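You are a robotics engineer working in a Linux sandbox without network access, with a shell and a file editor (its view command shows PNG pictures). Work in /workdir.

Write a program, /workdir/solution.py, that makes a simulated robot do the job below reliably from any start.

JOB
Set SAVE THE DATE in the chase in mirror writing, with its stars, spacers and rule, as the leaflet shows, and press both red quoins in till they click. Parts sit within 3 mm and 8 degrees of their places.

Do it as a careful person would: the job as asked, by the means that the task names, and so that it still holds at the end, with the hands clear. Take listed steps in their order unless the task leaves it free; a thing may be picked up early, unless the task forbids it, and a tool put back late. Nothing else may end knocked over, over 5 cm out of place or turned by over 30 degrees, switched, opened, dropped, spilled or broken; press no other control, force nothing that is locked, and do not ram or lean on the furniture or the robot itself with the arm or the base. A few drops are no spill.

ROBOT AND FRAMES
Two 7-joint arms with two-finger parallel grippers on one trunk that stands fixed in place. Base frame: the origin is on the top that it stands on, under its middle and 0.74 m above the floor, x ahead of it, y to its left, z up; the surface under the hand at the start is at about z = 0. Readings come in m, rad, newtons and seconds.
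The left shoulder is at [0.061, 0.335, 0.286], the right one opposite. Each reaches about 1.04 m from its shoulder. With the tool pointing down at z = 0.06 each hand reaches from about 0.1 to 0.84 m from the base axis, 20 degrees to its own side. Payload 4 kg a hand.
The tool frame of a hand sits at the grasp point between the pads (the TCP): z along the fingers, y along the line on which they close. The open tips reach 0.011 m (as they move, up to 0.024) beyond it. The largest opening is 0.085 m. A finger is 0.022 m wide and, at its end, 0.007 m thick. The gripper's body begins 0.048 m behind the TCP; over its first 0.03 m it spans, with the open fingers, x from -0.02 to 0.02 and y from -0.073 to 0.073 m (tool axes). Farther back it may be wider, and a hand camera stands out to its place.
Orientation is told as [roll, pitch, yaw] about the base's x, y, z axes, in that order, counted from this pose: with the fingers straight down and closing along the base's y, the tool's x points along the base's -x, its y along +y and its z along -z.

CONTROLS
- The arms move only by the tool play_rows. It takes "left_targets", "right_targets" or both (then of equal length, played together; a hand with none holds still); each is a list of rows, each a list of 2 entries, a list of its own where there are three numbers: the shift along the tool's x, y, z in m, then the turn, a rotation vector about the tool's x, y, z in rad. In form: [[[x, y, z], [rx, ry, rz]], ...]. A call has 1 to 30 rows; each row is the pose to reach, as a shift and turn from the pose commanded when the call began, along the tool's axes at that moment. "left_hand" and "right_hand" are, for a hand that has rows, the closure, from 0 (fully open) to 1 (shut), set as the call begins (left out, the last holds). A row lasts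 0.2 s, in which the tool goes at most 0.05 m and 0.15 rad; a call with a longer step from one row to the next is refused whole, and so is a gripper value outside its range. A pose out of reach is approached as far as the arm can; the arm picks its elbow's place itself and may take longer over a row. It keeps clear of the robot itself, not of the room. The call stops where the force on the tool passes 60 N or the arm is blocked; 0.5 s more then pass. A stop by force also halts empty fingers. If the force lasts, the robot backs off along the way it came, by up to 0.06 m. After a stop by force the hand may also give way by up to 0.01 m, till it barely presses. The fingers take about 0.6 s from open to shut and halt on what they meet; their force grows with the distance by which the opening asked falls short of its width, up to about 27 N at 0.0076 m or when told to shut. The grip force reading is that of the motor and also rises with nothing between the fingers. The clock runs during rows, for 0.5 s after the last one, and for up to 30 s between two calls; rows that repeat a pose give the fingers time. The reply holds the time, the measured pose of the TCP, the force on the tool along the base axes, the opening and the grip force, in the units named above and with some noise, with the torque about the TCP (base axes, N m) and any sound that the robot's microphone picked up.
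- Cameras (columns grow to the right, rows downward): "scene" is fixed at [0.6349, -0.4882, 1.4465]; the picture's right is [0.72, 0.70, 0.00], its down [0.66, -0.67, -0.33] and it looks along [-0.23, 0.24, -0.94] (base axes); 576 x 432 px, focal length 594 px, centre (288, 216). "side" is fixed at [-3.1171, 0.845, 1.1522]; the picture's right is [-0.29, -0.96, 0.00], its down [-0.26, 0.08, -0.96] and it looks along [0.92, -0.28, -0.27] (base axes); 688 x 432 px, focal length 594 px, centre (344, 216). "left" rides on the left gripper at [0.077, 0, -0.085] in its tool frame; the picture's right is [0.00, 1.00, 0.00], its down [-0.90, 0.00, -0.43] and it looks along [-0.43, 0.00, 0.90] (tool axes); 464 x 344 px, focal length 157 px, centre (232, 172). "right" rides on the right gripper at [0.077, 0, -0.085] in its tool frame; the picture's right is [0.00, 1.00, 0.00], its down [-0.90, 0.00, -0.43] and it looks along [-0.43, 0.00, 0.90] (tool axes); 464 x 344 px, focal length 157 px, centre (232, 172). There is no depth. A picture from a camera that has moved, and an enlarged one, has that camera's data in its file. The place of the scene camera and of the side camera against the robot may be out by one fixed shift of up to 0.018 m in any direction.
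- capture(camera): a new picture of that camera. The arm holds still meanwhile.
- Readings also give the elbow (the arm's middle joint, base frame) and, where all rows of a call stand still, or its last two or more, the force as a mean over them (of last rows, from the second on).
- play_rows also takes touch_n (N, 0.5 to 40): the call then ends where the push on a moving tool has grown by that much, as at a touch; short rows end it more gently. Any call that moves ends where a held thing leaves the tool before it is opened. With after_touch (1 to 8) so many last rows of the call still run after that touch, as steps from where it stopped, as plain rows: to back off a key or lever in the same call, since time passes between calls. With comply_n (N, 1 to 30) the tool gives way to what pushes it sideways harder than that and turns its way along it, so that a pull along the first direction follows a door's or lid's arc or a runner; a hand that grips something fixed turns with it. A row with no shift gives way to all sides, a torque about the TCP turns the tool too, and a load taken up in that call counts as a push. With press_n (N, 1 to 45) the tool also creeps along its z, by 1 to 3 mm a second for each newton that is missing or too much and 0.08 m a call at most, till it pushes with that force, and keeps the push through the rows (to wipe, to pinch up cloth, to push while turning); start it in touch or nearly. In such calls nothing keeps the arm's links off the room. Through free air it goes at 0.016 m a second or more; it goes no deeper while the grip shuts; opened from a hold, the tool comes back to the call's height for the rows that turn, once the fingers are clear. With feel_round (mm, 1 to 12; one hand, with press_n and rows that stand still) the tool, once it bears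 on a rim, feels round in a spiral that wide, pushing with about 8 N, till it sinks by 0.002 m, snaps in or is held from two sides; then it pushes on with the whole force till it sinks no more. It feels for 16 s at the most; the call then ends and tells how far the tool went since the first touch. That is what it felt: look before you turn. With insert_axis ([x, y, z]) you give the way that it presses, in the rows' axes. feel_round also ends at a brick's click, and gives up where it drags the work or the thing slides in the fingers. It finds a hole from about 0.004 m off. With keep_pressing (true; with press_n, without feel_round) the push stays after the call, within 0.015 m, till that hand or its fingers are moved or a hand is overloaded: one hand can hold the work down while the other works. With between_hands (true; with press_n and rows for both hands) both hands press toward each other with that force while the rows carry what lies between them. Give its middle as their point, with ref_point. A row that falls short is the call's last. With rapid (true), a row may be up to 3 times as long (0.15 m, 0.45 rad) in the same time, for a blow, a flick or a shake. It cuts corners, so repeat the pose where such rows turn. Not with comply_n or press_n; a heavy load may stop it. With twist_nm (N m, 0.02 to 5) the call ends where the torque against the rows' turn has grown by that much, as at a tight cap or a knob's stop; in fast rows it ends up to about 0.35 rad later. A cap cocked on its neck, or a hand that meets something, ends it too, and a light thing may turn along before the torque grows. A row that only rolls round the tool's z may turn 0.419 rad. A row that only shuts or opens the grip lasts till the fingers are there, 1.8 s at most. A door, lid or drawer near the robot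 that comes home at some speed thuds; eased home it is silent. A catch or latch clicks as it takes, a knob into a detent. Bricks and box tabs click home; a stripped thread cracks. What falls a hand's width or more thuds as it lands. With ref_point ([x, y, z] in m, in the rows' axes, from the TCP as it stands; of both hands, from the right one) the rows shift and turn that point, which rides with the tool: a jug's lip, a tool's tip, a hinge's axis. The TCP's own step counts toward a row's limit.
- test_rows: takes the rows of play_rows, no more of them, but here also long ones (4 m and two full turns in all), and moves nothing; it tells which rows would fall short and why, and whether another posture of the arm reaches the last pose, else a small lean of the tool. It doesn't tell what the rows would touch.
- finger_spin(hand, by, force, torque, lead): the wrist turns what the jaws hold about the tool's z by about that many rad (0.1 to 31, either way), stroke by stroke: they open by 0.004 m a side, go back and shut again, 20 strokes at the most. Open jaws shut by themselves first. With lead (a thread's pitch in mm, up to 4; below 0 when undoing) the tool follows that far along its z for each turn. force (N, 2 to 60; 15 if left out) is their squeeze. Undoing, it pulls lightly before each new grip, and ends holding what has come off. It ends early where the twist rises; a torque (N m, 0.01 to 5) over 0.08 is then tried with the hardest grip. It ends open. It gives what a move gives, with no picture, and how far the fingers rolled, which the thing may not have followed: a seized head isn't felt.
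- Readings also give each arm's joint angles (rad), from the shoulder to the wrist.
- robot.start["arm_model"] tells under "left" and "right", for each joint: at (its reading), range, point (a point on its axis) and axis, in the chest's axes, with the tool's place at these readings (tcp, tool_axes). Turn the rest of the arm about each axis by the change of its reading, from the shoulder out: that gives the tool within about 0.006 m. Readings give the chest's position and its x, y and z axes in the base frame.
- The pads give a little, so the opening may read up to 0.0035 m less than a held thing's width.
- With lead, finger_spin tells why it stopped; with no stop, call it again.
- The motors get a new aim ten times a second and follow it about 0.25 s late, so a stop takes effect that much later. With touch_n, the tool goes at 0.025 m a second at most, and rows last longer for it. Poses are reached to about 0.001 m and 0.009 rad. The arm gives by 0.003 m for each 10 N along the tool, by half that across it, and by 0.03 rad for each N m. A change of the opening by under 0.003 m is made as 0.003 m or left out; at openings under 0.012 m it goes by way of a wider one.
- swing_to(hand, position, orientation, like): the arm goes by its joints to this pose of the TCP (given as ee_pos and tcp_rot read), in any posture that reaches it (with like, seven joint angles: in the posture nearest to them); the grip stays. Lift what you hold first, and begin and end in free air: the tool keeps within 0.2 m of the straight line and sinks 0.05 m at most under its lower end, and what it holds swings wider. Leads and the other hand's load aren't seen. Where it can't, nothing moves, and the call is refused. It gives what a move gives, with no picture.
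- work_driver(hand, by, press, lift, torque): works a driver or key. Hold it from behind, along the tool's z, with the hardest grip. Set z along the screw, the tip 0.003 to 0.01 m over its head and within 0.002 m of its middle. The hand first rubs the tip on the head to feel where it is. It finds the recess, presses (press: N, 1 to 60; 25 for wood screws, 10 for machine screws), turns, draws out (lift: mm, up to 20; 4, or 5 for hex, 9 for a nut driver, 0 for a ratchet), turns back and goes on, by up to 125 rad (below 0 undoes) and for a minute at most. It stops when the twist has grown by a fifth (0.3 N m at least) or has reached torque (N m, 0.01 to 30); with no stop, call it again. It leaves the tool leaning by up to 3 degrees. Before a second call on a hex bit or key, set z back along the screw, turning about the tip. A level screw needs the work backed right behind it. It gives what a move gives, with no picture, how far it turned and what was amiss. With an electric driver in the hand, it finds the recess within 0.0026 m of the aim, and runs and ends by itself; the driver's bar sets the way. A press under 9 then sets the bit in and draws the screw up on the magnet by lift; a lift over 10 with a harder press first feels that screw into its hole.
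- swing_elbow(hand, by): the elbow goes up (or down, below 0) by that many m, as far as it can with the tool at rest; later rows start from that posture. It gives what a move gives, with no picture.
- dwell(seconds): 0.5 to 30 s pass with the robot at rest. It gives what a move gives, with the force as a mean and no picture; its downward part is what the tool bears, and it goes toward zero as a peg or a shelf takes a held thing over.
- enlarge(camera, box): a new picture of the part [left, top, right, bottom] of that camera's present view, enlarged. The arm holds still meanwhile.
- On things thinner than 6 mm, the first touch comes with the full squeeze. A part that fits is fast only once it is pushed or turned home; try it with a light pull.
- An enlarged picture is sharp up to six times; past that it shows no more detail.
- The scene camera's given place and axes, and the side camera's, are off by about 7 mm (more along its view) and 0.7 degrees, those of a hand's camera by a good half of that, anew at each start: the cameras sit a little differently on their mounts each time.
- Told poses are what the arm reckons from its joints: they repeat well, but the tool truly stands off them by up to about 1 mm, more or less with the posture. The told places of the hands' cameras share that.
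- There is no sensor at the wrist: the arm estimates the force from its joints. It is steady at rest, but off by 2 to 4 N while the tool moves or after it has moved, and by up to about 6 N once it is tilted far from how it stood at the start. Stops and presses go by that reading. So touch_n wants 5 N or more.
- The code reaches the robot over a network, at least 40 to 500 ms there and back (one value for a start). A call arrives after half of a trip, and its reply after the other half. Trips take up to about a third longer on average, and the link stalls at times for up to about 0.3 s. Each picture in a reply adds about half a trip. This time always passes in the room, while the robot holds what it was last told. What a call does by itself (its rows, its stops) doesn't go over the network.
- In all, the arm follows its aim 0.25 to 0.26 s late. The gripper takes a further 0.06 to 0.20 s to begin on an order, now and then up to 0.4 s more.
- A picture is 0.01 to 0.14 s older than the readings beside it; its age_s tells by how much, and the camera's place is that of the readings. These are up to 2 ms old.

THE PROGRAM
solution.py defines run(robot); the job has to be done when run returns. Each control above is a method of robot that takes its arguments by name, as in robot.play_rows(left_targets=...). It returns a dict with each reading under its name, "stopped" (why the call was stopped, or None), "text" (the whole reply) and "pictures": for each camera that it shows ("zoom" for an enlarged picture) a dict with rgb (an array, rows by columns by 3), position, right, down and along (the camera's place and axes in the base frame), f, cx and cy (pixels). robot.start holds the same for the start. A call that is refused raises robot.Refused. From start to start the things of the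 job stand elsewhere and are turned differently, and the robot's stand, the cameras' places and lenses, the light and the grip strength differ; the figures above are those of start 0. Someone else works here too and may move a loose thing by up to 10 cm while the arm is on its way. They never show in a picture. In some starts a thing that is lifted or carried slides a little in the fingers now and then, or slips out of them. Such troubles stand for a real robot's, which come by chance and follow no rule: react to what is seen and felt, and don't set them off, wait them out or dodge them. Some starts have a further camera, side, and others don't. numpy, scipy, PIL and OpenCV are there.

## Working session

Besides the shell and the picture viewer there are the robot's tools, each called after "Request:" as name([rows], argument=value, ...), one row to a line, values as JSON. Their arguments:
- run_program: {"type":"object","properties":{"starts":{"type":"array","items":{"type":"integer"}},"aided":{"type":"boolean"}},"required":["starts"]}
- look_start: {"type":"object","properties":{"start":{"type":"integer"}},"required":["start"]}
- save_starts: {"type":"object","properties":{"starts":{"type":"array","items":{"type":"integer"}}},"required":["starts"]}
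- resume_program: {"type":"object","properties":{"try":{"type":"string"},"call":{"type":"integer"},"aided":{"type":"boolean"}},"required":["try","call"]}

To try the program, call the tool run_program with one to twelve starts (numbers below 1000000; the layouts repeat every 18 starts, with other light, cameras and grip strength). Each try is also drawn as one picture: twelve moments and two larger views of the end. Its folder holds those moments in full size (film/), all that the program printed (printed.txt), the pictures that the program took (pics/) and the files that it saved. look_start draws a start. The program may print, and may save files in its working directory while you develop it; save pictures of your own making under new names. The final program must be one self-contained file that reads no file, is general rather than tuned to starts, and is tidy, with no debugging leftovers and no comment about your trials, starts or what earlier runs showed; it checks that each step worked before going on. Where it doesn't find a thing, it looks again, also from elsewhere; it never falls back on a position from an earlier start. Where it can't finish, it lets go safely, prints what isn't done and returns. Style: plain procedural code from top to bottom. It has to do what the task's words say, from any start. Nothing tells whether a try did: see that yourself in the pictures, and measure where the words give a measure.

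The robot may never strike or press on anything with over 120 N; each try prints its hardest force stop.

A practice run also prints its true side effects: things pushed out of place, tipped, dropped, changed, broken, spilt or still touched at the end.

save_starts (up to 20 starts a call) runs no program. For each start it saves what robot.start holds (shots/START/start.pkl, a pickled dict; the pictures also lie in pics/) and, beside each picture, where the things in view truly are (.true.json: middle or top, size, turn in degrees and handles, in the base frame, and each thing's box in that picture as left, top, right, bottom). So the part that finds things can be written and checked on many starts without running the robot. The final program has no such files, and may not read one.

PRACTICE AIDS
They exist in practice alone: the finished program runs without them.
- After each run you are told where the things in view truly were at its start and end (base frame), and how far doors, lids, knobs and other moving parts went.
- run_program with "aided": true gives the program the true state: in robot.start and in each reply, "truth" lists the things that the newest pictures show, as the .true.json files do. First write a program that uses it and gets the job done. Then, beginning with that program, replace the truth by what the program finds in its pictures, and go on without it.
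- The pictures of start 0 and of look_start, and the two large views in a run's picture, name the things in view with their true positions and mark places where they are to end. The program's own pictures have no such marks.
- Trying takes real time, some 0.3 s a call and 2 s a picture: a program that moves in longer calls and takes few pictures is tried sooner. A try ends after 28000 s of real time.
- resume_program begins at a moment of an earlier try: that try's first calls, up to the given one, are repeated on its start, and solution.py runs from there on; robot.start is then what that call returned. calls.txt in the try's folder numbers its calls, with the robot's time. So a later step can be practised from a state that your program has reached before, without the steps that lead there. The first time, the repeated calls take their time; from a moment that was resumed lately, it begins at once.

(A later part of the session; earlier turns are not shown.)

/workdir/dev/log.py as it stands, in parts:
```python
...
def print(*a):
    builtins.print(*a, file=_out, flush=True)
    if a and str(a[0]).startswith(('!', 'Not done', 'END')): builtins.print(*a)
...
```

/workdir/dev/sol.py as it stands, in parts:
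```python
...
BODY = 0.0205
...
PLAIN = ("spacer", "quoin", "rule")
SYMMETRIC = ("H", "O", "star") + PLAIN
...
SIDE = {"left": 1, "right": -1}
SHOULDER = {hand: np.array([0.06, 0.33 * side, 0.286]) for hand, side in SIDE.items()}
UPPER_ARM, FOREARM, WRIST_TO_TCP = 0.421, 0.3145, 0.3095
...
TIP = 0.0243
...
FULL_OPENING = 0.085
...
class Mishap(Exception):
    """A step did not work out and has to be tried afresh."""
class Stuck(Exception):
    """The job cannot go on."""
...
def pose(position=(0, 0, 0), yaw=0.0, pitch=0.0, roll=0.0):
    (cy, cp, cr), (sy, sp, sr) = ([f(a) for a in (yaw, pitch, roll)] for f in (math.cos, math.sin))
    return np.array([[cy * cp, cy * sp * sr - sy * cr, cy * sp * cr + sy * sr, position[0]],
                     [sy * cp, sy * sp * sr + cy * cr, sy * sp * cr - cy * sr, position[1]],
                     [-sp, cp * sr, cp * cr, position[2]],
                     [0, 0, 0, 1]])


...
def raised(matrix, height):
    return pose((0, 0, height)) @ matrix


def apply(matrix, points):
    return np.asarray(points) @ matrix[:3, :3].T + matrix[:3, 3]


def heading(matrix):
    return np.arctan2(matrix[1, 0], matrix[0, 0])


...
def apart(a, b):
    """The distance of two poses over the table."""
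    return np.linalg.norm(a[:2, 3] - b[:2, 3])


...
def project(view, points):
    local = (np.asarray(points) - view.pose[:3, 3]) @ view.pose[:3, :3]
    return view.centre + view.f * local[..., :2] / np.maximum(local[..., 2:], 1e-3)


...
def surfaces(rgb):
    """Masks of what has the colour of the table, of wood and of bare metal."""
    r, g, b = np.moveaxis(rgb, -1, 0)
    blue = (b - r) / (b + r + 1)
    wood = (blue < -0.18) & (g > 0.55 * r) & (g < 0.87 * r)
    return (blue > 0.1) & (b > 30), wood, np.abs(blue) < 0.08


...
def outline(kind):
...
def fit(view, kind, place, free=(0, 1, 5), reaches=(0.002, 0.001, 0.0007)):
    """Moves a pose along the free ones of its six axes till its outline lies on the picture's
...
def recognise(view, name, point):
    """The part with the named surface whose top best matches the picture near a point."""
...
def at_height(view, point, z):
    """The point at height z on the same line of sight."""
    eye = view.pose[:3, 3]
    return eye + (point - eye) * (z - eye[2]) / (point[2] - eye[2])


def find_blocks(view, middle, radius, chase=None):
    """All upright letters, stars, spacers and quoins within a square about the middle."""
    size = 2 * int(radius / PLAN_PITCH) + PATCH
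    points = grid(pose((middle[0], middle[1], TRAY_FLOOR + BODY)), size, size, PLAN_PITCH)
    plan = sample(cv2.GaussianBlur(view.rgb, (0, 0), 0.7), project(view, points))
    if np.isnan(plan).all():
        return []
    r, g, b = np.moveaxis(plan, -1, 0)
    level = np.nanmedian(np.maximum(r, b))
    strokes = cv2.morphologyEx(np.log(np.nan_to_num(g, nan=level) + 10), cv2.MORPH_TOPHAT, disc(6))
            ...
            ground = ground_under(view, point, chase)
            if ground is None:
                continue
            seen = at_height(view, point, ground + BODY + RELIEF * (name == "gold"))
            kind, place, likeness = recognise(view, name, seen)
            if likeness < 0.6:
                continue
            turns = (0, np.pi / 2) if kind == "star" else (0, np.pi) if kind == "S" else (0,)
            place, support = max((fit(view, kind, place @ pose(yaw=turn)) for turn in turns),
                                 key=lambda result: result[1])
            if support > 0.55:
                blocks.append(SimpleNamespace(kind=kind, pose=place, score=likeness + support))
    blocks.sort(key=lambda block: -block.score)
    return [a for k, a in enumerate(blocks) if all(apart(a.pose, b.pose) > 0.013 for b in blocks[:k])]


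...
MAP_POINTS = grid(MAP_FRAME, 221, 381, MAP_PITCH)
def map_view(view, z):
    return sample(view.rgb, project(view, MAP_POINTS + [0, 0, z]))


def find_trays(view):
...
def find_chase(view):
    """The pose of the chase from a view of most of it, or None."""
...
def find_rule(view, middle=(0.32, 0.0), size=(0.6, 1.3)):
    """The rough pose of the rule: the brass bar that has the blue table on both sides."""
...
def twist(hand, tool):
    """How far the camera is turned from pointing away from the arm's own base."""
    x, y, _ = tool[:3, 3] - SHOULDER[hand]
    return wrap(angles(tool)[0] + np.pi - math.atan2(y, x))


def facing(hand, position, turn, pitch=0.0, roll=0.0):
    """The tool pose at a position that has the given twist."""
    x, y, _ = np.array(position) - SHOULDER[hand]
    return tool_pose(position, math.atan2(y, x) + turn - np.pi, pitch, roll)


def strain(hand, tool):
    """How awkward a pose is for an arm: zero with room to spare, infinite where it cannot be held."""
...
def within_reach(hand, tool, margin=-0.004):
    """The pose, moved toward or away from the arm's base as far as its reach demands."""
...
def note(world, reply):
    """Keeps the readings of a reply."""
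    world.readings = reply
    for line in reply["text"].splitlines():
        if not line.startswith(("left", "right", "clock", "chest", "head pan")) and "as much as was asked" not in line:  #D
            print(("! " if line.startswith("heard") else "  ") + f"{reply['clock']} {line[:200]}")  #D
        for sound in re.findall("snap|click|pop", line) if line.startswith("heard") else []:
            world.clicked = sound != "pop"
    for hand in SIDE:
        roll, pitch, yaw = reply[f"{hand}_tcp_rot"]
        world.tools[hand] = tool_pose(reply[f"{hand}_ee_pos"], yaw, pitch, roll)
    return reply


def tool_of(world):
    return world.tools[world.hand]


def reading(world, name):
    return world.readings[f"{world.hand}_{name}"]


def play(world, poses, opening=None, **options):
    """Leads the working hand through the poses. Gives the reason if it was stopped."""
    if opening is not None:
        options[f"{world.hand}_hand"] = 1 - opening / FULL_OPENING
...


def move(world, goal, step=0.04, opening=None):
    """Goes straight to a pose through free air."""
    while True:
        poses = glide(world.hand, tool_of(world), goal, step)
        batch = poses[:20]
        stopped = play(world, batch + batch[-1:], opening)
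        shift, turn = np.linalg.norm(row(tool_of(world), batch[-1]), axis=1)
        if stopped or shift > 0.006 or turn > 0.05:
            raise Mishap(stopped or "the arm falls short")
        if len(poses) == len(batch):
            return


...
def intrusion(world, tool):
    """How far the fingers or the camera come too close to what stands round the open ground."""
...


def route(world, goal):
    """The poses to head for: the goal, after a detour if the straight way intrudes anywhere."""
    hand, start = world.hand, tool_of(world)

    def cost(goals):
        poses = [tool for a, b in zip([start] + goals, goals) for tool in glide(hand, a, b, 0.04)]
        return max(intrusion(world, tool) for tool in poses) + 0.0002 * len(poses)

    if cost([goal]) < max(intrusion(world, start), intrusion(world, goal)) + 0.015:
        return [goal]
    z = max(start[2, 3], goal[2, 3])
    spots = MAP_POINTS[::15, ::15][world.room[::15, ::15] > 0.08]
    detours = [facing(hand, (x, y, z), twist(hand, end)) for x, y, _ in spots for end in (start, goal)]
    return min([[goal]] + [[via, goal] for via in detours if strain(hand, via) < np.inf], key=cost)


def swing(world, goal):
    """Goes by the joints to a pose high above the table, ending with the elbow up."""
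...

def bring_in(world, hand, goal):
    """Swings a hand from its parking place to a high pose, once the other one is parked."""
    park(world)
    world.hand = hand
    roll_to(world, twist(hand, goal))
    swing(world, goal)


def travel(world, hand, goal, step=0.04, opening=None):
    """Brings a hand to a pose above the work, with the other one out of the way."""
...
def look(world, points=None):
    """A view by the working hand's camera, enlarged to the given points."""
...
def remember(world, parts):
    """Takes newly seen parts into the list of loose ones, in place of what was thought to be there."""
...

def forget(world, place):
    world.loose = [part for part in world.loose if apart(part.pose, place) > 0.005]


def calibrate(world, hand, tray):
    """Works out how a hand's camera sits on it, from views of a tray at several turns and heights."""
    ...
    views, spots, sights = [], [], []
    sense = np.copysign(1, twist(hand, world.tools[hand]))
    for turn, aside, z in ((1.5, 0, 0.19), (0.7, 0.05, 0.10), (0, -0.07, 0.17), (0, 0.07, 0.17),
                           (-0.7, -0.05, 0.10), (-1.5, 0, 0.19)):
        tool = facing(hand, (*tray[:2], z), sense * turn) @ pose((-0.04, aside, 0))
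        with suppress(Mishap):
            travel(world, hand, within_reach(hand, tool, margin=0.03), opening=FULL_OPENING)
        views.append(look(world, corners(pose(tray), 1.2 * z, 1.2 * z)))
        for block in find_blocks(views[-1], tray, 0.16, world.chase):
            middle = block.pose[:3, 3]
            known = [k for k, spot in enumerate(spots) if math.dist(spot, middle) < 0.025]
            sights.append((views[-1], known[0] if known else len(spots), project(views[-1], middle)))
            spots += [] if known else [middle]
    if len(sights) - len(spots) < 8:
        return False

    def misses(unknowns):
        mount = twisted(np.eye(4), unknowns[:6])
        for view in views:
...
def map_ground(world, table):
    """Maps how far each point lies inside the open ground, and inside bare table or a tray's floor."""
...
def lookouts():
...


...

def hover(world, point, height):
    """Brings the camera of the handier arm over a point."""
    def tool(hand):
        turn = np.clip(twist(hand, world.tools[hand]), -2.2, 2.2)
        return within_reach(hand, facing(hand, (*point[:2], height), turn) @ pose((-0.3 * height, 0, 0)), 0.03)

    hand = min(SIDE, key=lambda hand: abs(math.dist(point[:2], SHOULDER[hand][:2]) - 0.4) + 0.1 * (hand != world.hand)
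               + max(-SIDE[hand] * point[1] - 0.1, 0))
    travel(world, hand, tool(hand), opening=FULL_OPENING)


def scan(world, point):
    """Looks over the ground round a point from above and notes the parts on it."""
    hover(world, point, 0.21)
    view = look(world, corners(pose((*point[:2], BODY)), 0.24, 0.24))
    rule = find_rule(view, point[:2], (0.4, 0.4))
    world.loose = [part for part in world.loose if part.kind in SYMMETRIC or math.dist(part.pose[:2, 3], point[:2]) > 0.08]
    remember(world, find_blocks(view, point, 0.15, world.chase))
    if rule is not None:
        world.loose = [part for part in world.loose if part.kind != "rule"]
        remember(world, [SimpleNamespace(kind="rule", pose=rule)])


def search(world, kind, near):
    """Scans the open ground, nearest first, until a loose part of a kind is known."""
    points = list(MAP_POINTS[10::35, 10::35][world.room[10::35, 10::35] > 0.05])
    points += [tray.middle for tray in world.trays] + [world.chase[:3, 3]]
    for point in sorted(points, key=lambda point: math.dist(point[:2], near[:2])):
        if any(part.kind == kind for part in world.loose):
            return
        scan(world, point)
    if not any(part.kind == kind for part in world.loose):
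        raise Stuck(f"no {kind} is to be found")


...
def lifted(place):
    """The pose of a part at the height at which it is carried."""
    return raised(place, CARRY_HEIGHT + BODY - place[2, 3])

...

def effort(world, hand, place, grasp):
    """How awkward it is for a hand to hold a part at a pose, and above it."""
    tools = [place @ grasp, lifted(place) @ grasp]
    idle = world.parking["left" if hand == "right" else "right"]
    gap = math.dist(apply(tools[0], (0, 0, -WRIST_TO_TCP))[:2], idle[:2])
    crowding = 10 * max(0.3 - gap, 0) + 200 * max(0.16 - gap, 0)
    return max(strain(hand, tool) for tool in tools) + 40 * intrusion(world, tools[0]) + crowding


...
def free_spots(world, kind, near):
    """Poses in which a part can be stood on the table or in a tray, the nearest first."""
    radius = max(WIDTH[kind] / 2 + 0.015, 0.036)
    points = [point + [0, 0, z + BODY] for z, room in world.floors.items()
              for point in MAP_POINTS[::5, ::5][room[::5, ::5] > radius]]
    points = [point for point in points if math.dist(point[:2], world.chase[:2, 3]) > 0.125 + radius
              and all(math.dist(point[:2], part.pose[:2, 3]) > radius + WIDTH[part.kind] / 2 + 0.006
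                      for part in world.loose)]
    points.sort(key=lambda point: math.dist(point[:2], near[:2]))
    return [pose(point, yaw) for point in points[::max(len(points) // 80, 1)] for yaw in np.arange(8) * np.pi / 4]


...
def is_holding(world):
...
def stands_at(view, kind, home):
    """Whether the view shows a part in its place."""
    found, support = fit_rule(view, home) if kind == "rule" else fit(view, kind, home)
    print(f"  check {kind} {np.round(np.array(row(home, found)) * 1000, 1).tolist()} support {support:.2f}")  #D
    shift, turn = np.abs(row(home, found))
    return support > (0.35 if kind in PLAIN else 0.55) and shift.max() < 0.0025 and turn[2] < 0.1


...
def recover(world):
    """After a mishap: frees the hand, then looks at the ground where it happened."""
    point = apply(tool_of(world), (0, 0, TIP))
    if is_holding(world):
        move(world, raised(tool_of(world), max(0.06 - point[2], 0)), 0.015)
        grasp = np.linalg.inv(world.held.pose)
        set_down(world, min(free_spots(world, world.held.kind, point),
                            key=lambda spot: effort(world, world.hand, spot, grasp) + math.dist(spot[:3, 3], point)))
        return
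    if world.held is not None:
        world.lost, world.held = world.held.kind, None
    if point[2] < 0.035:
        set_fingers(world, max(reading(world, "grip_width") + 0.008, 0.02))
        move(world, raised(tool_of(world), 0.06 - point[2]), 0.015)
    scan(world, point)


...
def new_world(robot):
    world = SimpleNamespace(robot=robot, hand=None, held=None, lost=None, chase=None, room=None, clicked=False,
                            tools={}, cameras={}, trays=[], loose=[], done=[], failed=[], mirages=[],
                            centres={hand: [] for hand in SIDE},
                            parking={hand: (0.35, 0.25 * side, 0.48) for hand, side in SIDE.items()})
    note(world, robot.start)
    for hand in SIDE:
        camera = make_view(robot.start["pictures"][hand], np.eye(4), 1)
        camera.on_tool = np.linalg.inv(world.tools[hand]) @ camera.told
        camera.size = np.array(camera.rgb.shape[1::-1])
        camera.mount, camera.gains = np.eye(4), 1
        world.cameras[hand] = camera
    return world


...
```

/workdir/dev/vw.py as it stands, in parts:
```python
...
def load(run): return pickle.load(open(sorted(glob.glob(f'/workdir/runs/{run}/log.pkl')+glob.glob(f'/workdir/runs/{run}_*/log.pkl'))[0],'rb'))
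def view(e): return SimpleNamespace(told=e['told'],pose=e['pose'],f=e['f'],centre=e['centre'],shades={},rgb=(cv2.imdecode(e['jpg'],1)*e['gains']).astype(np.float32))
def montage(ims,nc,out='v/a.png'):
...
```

```bash
cd /workdir && cat > dev/t10.py <<'E'
import sys; sys.path.insert(0,'dev')
import sol
from sol import *
from vw import *
L=load('014_start9')
for i in (8,9,11,15):
    e=L[i]; v=view(e); print(i,np.round(e['told'][:3,3],3),np.round(e['tool'][:3,3],3),e['f'],e['centre'],v.rgb.shape, np.round(np.linalg.inv(e['tool'])@e['told'],3)[:3].tolist())
_r=sol.recognise; _f=sol.fit; _g=sol.ground_under
def r(*a):
    o=_r(*a); print(' rec',o[0],np.round(o[1][:3,3],3),round(o[2],2)); return o
def f(*a):
    o=_f(*a); print('   fit',round(o[1],2)); return o
def g(*a):
    o=_g(*a); print('ground',o,np.round(a[1],3)); return o
sol.recognise=r; sol.fit=f; sol.ground_under=g
find_blocks(view(L[11]),(0.282,-0.322,0),0.16,L[11]['chase'])
E
python3 dev/t10.py; cat runs/014_start9/pics/000_right.json; cat runs/014_start9/pics/000_left.json
```

```text
8 [0.381 0.214 0.275] [0.394 0.29  0.19 ] 318.6 [252.7 309.1] (344, 464, 3) [[0.001, -0.902, -0.431, 0.077], [1.0, 0.001, -0.0, 0.001], [0.001, -0.431, 0.902, -0.085]]
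9 [ 0.284 -0.286  0.274] [ 0.28  -0.362  0.19 ] 354.0 [236. 321.] (344, 464, 3) [[-0.001, -0.903, -0.43, 0.076], [1.0, -0.002, 0.001, 0.0], [-0.002, -0.43, 0.903, -0.085]]
11 [ 0.321 -0.249  0.254] [ 0.244 -0.251  0.17 ] 378.5 [ 93.3 317. ] (344, 464, 3) [[-0.001, -0.903, -0.429, 0.077], [1.0, -0.001, -0.001, 0.001], [0.001, -0.429, 0.903, -0.085]]
15 [0.413 0.217 0.276] [0.344 0.251 0.191] 275.7 [263.9 300.7] (344, 464, 3) [[-0.0, -0.903, -0.43, 0.077], [1.0, 0.001, -0.002, 0.001], [0.002, -0.43, 0.903, -0.085]]
ground 0.005 [ 0.319 -0.213  0.026]
 rec D [ 0.318 -0.212  0.026] 0.91
   fit 0.37
ground 0.005 [ 0.252 -0.237  0.026]
 rec star [ 0.253 -0.237  0.026] 0.96
   fit 0.45
   fit 0.44
ground 0.005 [ 0.34  -0.272  0.026]
 rec R [ 0.34  -0.27   0.026] 0.93
   fit 0.38
ground 0.005 [ 0.274 -0.295  0.026]
 rec S [ 0.275 -0.294  0.026] 0.91
   fit 0.31
   fit 0.38
ground 0.005 [ 0.362 -0.33   0.026]
 rec E [ 0.362 -0.328  0.026] 0.88
   fit 0.18
ground 0.005 [ 0.297 -0.352  0.026]
 rec T [ 0.296 -0.352  0.026] 0.91
   fit 0.42
ground 0.005 [ 0.317 -0.411  0.026]
 rec H [ 0.317 -0.409  0.026] 0.9
   fit 0.38
ground 0.005 [ 0.254 -0.434  0.026]
 rec T [ 0.252 -0.434  0.026] 0.92
   fit 0.45
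ground 0.005 [ 0.197 -0.259  0.026]
 rec spacer [ 0.2   -0.255  0.025] 0.57
ground 0.005 [ 0.232 -0.374  0.026]
 rec quoin [ 0.232 -0.375  0.025] 0.91
   fit 0.5
{"position": [0.3662, -0.1253, 0.3697], "right": [0.0003, 1.0, 0.0005], "down": [0.9022, -0.0005, 0.4313], "along": [0.4313, 0.0003, -0.9022], "f": 157.4, "cx": 232.0, "cy": 172.0, "age_s": 0.039}{"position": [0.3642, 0.3163, 0.3815], "right": [0.0005, 1.0, -0.0003], "down": [0.9018, -0.0004, 0.4323], "along": [0.4323, -0.0005, -0.9018], "f": 157.4, "cx": 232.0, "cy": 172.0, "age_s": 0.02}
```

```bash
cd /workdir && cat dev/t7.py | head -30; cat > dev/t10.py <<'E'
import sys; sys.path.insert(0,'dev')
import sol
from sol import *
from vw import *
def overlay(v,kind,place,half=0.022,sc=400):
    c=project(v,place[:3,3]); r=half*v.f/np.linalg.norm(place[:3,3]-v.pose[:3,3]); k=sc/(2*r)
    M=np.array([[k,0,sc/2-k*c[0]],[0,k,sc/2-k*c[1]]]); m=cv2.warpAffine(np.clip(v.rgb,0,255).astype(np.uint8)[...,::-1],M,(sc,sc),flags=cv2.INTER_CUBIC)
    for n,p,t in outline(kind):
        for q in project(v,apply(place,p)): cv2.circle(m,tuple(np.round(M@[*q,1]).astype(int)),1,(0,255,0),-1)
    return m
if __name__=='__main__':
    L=load('014_start9'); ims=[]
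    for i,pts in ((11,[(0.318,-0.212),(0.362,-0.328),(0.296,-0.352),(0.317,-0.409)]),(9,[(0.34,-0.27),(0.362,-0.328),(0.296,-0.352),(0.275,-0.294)])):
        v=view(L[i])
        for p in pts:
            k,pl,l=recognise(v,'gold',np.array([*p,0.028])); f,s=fit(v,k,pl); f2,s2=fit(v,k,f,(0,1,2,5)); print(k,round(l,2),round(s,2),round(s2,2),np.round((f2-f)[:3,3]*1000,1)); ims.append(overlay(v,k,f,sc=340))
    montage(ims,4)
E
python3 dev/t10.py
```

```text
import sys,pickle,time; sys.path.insert(0,'dev')
from sol import *
from vw import *
def overlay(v,kind,place,sc=2,im=None,col=(0,255,0)):
    if im is None:
        im=np.ascontiguousarray(np.clip(v.rgb,0,255).astype(np.uint8)[...,::-1]); im=cv2.resize(im,None,fx=sc,fy=sc,interpolation=cv2.INTER_CUBIC)
    for n,p,t in outline(kind):
        for q in (project(v,apply(place,p))+.5)*sc-.5: cv2.circle(im,tuple(np.round(q*16).astype(int)),14,col,-1,cv2.LINE_AA,4)
    return im
if __name__=='__main__':
  ims=[]
  for run,ids in (('010_start1',(21,35,43)),('010_start10',(37,45,49))):
    L=load(run)
    for i in ids:
        e=L[i]; v=view(e); k=e['held']['kind']; P=e['tool']@e['held']['pose']
        p,s=fit(v,k,P); p6,s=fit(v,k,p,(0,1,2,4,5))
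        ims.append(overlay(v,k,p6,1.5,overlay(v,k,P,1.5,col=(0,0,255)))[:400,130:570])
  montage(ims,3,'v/b.png')
D 0.91 0.37 0.98 [ 0.8 -2.  13.6]
E 0.9 0.19 0.98 [-2.4  4.5 13.3]
T 0.92 0.42 0.98 [ 0.9  5.3 12.4]
H 0.89 0.38 0.9 [-0.2  8.9 13. ]
E 0.65 0.22 0.4 [-3.3 -1.6 14.5]
V 0.51 0.18 0.18 [-0.5  0.2  2.7]
T 0.49 0.22 0.25 [ 0.4 -2.3 -9.8]
E 0.37 0.19 0.19 [-0.1  0.2 -5.3]
```

View /workdir/v/a.png

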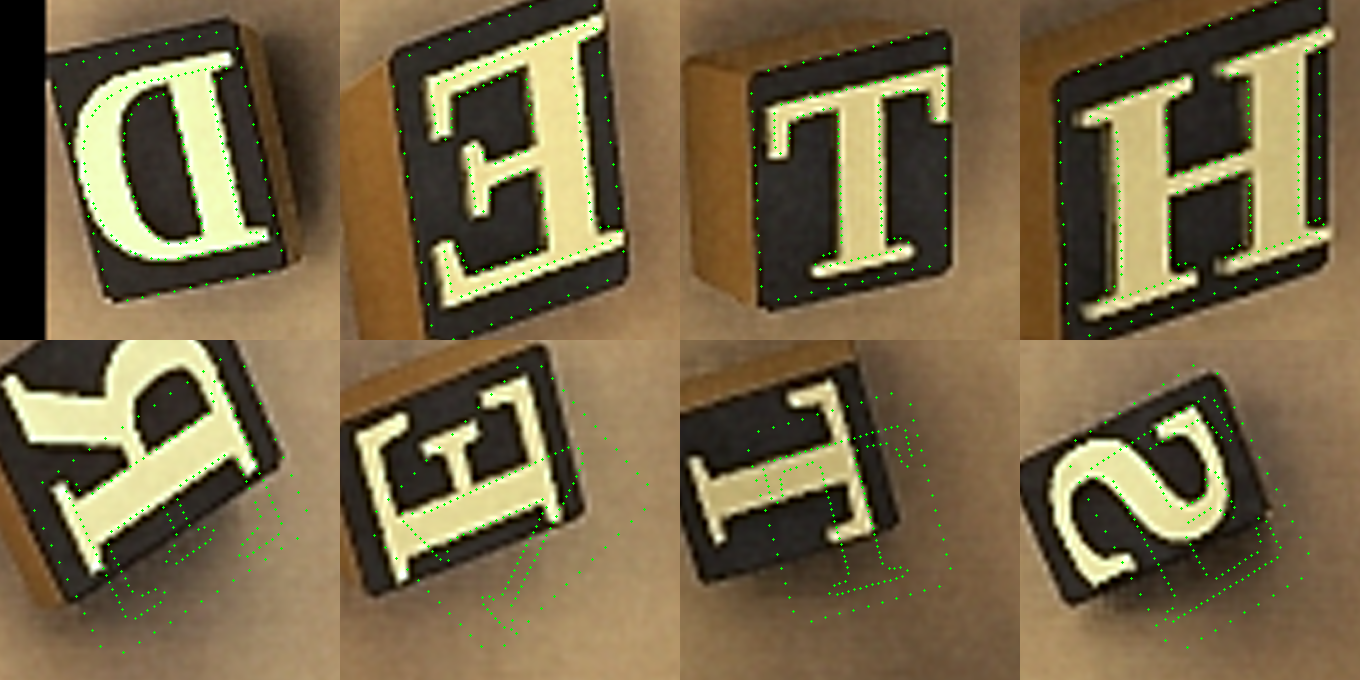

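```bash
cd /workdir && for s in 2 3 7; do grep -B5 -A8 '^! mishap' runs/014_start$s/log.txt | cut -c1-130 | grep -v travel; echo; done; python3 - <<'E'
import sys; sys.path.insert(0,'dev')
from vw import *
ims=[]
for s in (2,3,7):
    L=load(f'014_start{s}')
    i=[k for k,e in enumerate(L) if e['tag']=='scan'][0]
    for k in (i-1,i,i+1): ims.append(cv2.imdecode(L[k]['jpg'],1)[...,::-1])
montage(ims,3)
E
```

```text
    [pic 69 sight]
  seen E off [ 0.9 -0.5  0. ] turn 0.2
  gripped 0.0253 err [[-0.0, -0.0, -1.0], [-4.0, -2.0, 1.8]]
  426.6 stopped in row 4 (right hand): the held thing left the tool; the commanded pose is now the measured one
! mishap at 426.6: stopped in row 4 (right hand): the held thing left the tool; the commanded pose is now the measured one
    [pic 70 scan]
E: right cost 1.87 lean 0.15 turn 0.0 relay False clock 441.4
    [pic 71 sight]
  seen E off [ 0.4  0.1 -0. ] turn 1.0
  gripped 0.0253 err [[0.2, 1.1, -0.6], [0.0, -5.0, -0.2]]

    [pic 39 sight]
  seen H off [0. 0. 0.] turn 0.2
  gripped 0.0253 err [[-0.3, 1.1, 0.2], [0.0, 0.0, -1.5]]
  246.0 stopped in row 8 (right hand): the held thing left the tool; the commanded pose is now the measured one
! mishap at 246.0: stopped in row 8 (right hand): the held thing left the tool; the commanded pose is now the measured one
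    [pic 40 scan]
H: right cost 0.00 lean 0.00 turn 0.0 relay False clock 247.7
    [pic 41 sight]
  seen H off [-0.3 -0.3 -0. ] turn -0.1
  gripped 0.0253 err [[-0.1, 0.8, 0.0], [-5.0, -0.0, 2.3]]

    [pic 53 sight]
  seen star off [ 0.4 -0.2  0. ] turn 0.2
  gripped 0.0251 err [[0.2, -0.5, 0.2], [3.0, -4.0, 3.2]]
  317.8 stopped in row 4 (right hand): the held thing left the tool; the commanded pose is now the measured one
! mishap at 317.8: stopped in row 4 (right hand): the held thing left the tool; the commanded pose is now the measured one
    [pic 54 scan]
star: right cost 0.00 lean 0.00 turn 0.0 relay False clock 319.5
    [pic 55 sight]
  seen star off [-0.5  0.  -0. ] turn -0.0
  gripped 0.0251 err [[0.2, 0.3, -0.3], [-2.0, 2.0, -2.9]]
```

View /workdir/v/a.png

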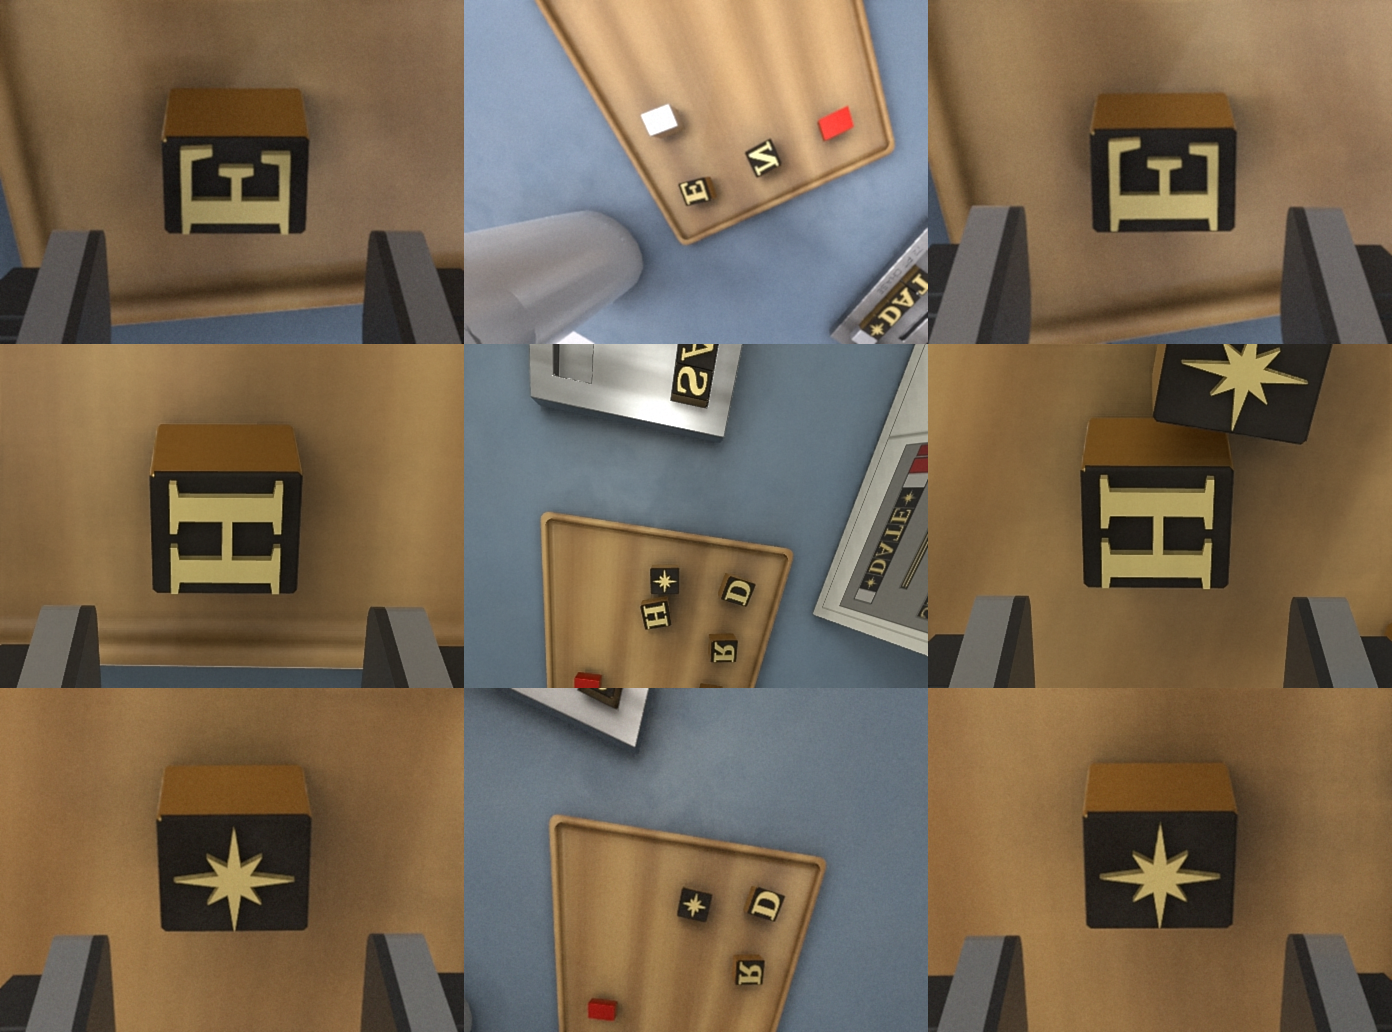

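```bash
cd /workdir && cat > dev/ed.py <<'E'
import re
def sub(path, old, new, count=1):
    path='/workdir/src/'+path
    s=open(path).read()
    assert old in s, (path, old)
    open(path,'w').write(s.replace(old,new,count))
def cut(path,name,new):
    path='/workdir/src/'+path
    s=open(path).read()
    m=re.search(r'^def '+name+r'\(.*?(?=^def |^@|^# ---|^[A-Z_]+ = |\Z)',s,re.S|re.M); assert m,name
    open(path,'w').write(s[:m.start()]+(new.lstrip('\n')+'\n\n' if new.strip() else '')+s[m.end():])
E
python3 - <<'E'
import sys; sys.path.insert(0,'dev')
from ed import *
sub('b_see.py','''def find_blocks(view, middle, radius, chase=None):
    """All upright letters, stars, spacers and quoins within a square about the middle."""''',
'''def find_blocks(view, middle, radius, chase, free=(0, 1, 5)):
    """All upright letters, stars, spacers and quoins within a square about the middle."""''')
sub('b_see.py','''            place, support = max((fit(view, kind, place @ pose(yaw=turn)) for turn in turns),
                                 key=lambda result: result[1])
            if support > 0.55:
''','''            found, support = max((fit(view, kind, place @ pose(yaw=turn), free) for turn in turns),
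                                 key=lambda result: result[1])
            if support > (0.35 if likeness > 0.85 and name == "gold" else 0.55):
                place = pose(at_height(view, found[:3, 3], ground + BODY), heading(found))
''')
sub('d_move.py','''        for block in find_blocks(views[-1], tray, 0.16, world.chase):
''','''        for block in find_blocks(views[-1], tray, 0.16, world.chase, free=(0, 1, 2, 5)):
''')
sub('d_move.py','if math.dist(spot, middle) < 0.025]','if math.dist(spot, middle) < 0.028]')
sub('d_move.py','''        if not line.startswith(("left", "right", "clock", "chest", "head pan")) and "as much as was asked" not in line:  #D''',
'''        if not re.match("left_|right_|clock|chest|head pan|(left|right) joints allow|a touch in row", line) and "as much as was asked" not in line:  #D''')
sub('d_move.py','''            raise Mishap(stopped or "the arm falls short")''','''            world.blocked = not stopped
            print(f"  short {np.round(batch[-1][:3, 3], 3)} at {np.round(tool_of(world)[:3, 3], 3)} {shift:.3f} {turn:.3f} q {reading(world, 'joint angles')} F {reading(world, 'wrist_force')}")  #D
            raise Mishap(stopped or "the arm falls short")''')
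sub('d_move.py','''def route(world, goal):''','''def burden(world, hand, tool):
    """How awkward a pose is for an arm, what stands about and the parked arm included."""
    idle = world.parking["left" if hand == "right" else "right"]
    gap = math.dist(apply(tool, (0, 0, -WRIST_TO_TCP))[:2], idle[:2])
    return strain(hand, tool) + 40 * intrusion(world, tool) + 10 * max(0.3 - gap, 0) + 200 * max(0.16 - gap, 0)


def route(world, goal):''')
cut('e_plan.py','effort','''
def effort(world, hand, place, grasp):
    """How awkward it is for a hand to hold a part at a pose, and above it."""
    return max(burden(world, hand, place @ grasp), strain(hand, lifted(place) @ grasp))
''')
cut('d_move.py','hover','''
def hover(world, point, height):
    """Brings the camera of the handier arm over a point."""
    options = []
    for hand, turn, back in product(SIDE, np.linspace(-2.4, 2.4, 13), (0.3, 0.0, 0.6)):
        wanted = facing(hand, (*point[:2], height), turn) @ pose((-back * height, 0, 0))
        tool = within_reach(hand, wanted, 0.02)
        change = 0.5 * (hand != world.hand) + 0.15 * abs(turn - twist(hand, world.tools[hand]))
        options.append((burden(world, hand, tool) + 30 * apart(tool, wanted) + abs(back - 0.3) + change, hand, tool))
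    travel(world, *min(options, key=lambda option: option[0])[1:], opening=FULL_OPENING)
''')
cut('d_move.py','survey','''
def take_stock(world, views):
    """Notes the chase, the trays, the rule and the open ground from views of the whole table."""
    table = np.zeros(MAP_POINTS.shape[:2], bool)
    world.trays, chases = [], []
    for hand, view in views:
        view.pose = view.told @ world.cameras[hand].mount
        table |= surfaces(map_view(view, 0))[0]
        world.trays += [new for new in find_trays(view)
                        if all(math.dist(new.middle, old.middle) > 0.1 for old in world.trays)]
        chases.append(find_chase(view))
    world.chase = next((chase for chase in chases if chase is not None), world.chase)
    if world.chase is not None and world.trays:
        map_ground(world, table)
        for _, view in views:
            note_rule(world, find_rule(view))


def survey(world):
    """Looks over the table from above, and calibrates both cameras on the blocks in the trays."""
    views = []
    for hand, tool in lookouts():
        bring_in(world, hand, tool)
        views.append((hand, look(world)))
        take_stock(world, views)
        if world.chase is not None and len(world.trays) > 1:
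            break
    if world.chase is None or not world.trays:
        raise Stuck("the chase or the trays are nowhere to be seen")
    for hand in sorted(SIDE, key=lambda hand: hand != world.hand):
        trays = sorted(world.trays, key=lambda tray: math.dist(tray.middle, SHOULDER[hand]))
        if not any(calibrate(world, hand, tray.middle) for tray in trays[:1] + trays):
            raise Stuck(f"the {hand} camera does not show the blocks clearly")
    take_stock(world, views)
    print("chase", np.round(world.chase[:3, 3], 4), np.degrees(heading(world.chase)), "trays", [np.round(t.middle, 3) for t in world.trays], world.parking)  #D
    print("loose", " ".join(f"{p.kind}({p.pose[0, 3]:.3f},{p.pose[1, 3]:.3f},{np.degrees(heading(p.pose)):.0f})" for p in world.loose))  #D
''')
sub('d_move.py','''def forget(world''','''def note_rule(world, place):
    if place is not None:
        world.loose = [part for part in world.loose if part.kind != "rule"]
        remember(world, [SimpleNamespace(kind="rule", pose=place)])


def forget(world''')
sub('d_move.py','''    rule = find_rule(view, point[:2], (0.4, 0.4))
''','')
sub('d_move.py','''    if rule is not None:
        world.loose = [part for part in world.loose if part.kind != "rule"]
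        remember(world, [SimpleNamespace(kind="rule", pose=rule)])
''','''    note_rule(world, find_rule(view, point[:2], (0.4, 0.4)))
''')
sub('d_move.py','''    points += [tray.middle for tray in world.trays] + [world.chase[:3, 3]]
    for point in sorted(points, key=lambda point: math.dist(point[:2], near[:2])):
''','''    points.sort(key=lambda point: math.dist(point[:2], near[:2]))
    for point in [tray.middle for tray in world.trays] + [world.chase[:3, 3]] + points:
''')
sub('d_move.py','''        scan(world, point)
    if not any''','''        try:
            scan(world, point)
        except Mishap:
            unblock(world)
    if not any''')
sub('d_move.py','''def bring_in(world''','''def unblock(world):
    """Frees an arm that has got no farther: goes up as far as it can and swings to an easy pose."""
    start = tool_of(world)
    play(world, [raised(start, z) for z in np.linspace(0, max(0.25 - start[2, 3], 0), 9)[1:]])
    if tool_of(world)[2, 3] > 0.14:
        swing(world, facing(world.hand, (0.38, 0.12 * SIDE[world.hand], 0.32), twist(world.hand, start) / 2))
    world.blocked = False


def bring_in(world''')
sub('f_job.py','''    point = apply(tool_of(world), (0, 0, TIP))
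    if is_holding(world):
''','''    point = apply(tool_of(world), (0, 0, TIP))
    if world.blocked:
        unblock(world)
    if is_holding(world):
''')
sub('f_job.py','max(0.06 - point[2], 0)), 0.015)','max(0.085 - tool_of(world)[2, 3], 0)), 0.015)')
sub('f_job.py','    if point[2] < 0.035:\n','    if tool_of(world)[2, 3] < 0.06:\n')
sub('f_job.py','room=None, clicked=False,','room=None, clicked=False, blocked=False,')
sub('f_job.py','support > (0.35 if kind in PLAIN else 0.55) and','support > (0.35 if kind in SYMMETRIC else 0.5) and')
E
python3 dev/build.py dev/log.py && cat > dev/t10.py <<'E'
import sys; sys.path.insert(0,'dev')
import sol
from sol import *
from vw import *
for run,ids in (('014_start9',range(9,15)),('014_start9',range(3,9)),('014_start0',range(9,15))):
    L=load(run); it=iter(ids); h=L[ids[0]]['h']
    sol.travel=lambda *a,**k:None
    def lk(*a):
        v=view(L[next(it)]); v.pose=v.told; return v
    sol.look=lk
    w=SimpleNamespace(cameras={h:SimpleNamespace()},tools={h:L[ids[0]]['tool']},chase=L[ids[0]]['chase'],loose=[],done=[],mirages=[],lost=None)
    t={'014_start9':{'right':(0.282,-0.322,0),'left':(0.387,0.251,0)},'014_start0':{'right':(0.45,-0.37,0)}}[run][h]
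    print(calibrate(w,h,np.array(t)), " ".join(f"{p.kind}({p.pose[0, 3]:.3f},{p.pose[1, 3]:.3f},{np.degrees(heading(p.pose)):.0f})" for p in w.loose))
E
python3 dev/t10.py; grep -h calibrated runs/014*/log.txt
```

```text
calibrated right [ 3.17  3.15 14.84 -1.97  2.09 -5.22] median 0.079 sights 46 spots 10
True quoin(0.227,-0.373,-69) E(0.350,-0.326,-70) spacer(0.185,-0.265,-60) R(0.330,-0.272,-60) S(0.268,-0.296,-69) T(0.288,-0.350,-75) H(0.309,-0.404,-69) D(0.309,-0.218,-78) star(0.247,-0.241,-61) T(0.247,-0.428,-63)
calibrated left [ 0.91  3.9   1.05 -0.91  0.62  2.62] median 0.053 sights 57 spots 11
True A(0.318,0.279,-84) A(0.384,0.277,-97) quoin(0.446,0.160,-91) N(0.381,0.161,-90) V(0.448,0.218,-94) E(0.450,0.276,-90) spacer(0.382,0.219,-93) O(0.319,0.337,-87) spacer(0.317,0.221,-98) E(0.315,0.163,-98) star(0.385,0.336,-87)
calibrated right [-1.55 -2.61  1.01  4.67  4.53 -6.79] median 0.106 sights 46 spots 10
True D(0.458,-0.267,-66) quoin(0.411,-0.436,-57) spacer(0.347,-0.339,-48) T(0.442,-0.484,-50) T(0.466,-0.400,-63) S(0.434,-0.351,-56) R(0.490,-0.315,-48) H(0.497,-0.448,-56) E(0.521,-0.364,-58) star(0.402,-0.303,-50)
calibrated left [ 0.09 -1.83 -0.57 -2.95  3.99 -1.13] median 0.089 sights 53 spots 12
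calibrated right [-1.53 -2.61  1.03  4.84  4.52 -6.97] median 0.109 sights 42 spots 9
calibrated left [ 1.69 -1.36 -3.67 -0.63  2.79 -2.79] median 0.090 sights 56 spots 11
calibrated right [-3.87 -3.9   2.49 -2.94  9.5  -2.34] median 0.091 sights 40 spots 9
calibrated left [ 2.34 -1.08  4.49  1.99  6.79 -1.41] median 0.088 sights 40 spots 12
calibrated right [-0.78 -1.46 -3.66 -9.73  1.97 -4.22] median 0.082 sights 46 spots 10
calibrated left [-1.01  0.02 -0.91  3.47 -2.4   6.84] median 0.049 sights 56 spots 11
calibrated right [-2.22 -2.94  0.91  2.09 -1.65 -4.15] median 0.074 sights 50 spots 10
calibrated left [-0.04 -0.32  4.81  1.52 -3.29 -1.54] median 0.098 sights 50 spots 11
calibrated right [-1.81  2.95  0.09 -2.53 -4.39  3.44] median 0.076 sights 49 spots 10
calibrated left [-0.95 -3.56  7.59 -0.32 -3.52 -2.87] median 0.030 sights 21 spots 10
calibrated right [-0.94  1.17  1.47  1.57 -2.12 -7.21] median 0.082 sights 51 spots 10
calibrated left [ 0.09  2.03 -5.46 -4.7   0.77  4.97] median 0.121 sights 49 spots 11
calibrated right [-1.32 -2.12  1.25 -8.47  0.96  7.73] median 0.066 sights 50 spots 10
calibrated left [ 0.88  3.89  1.05 -0.91  0.76  2.64] median 0.049 sights 56 spots 11
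```

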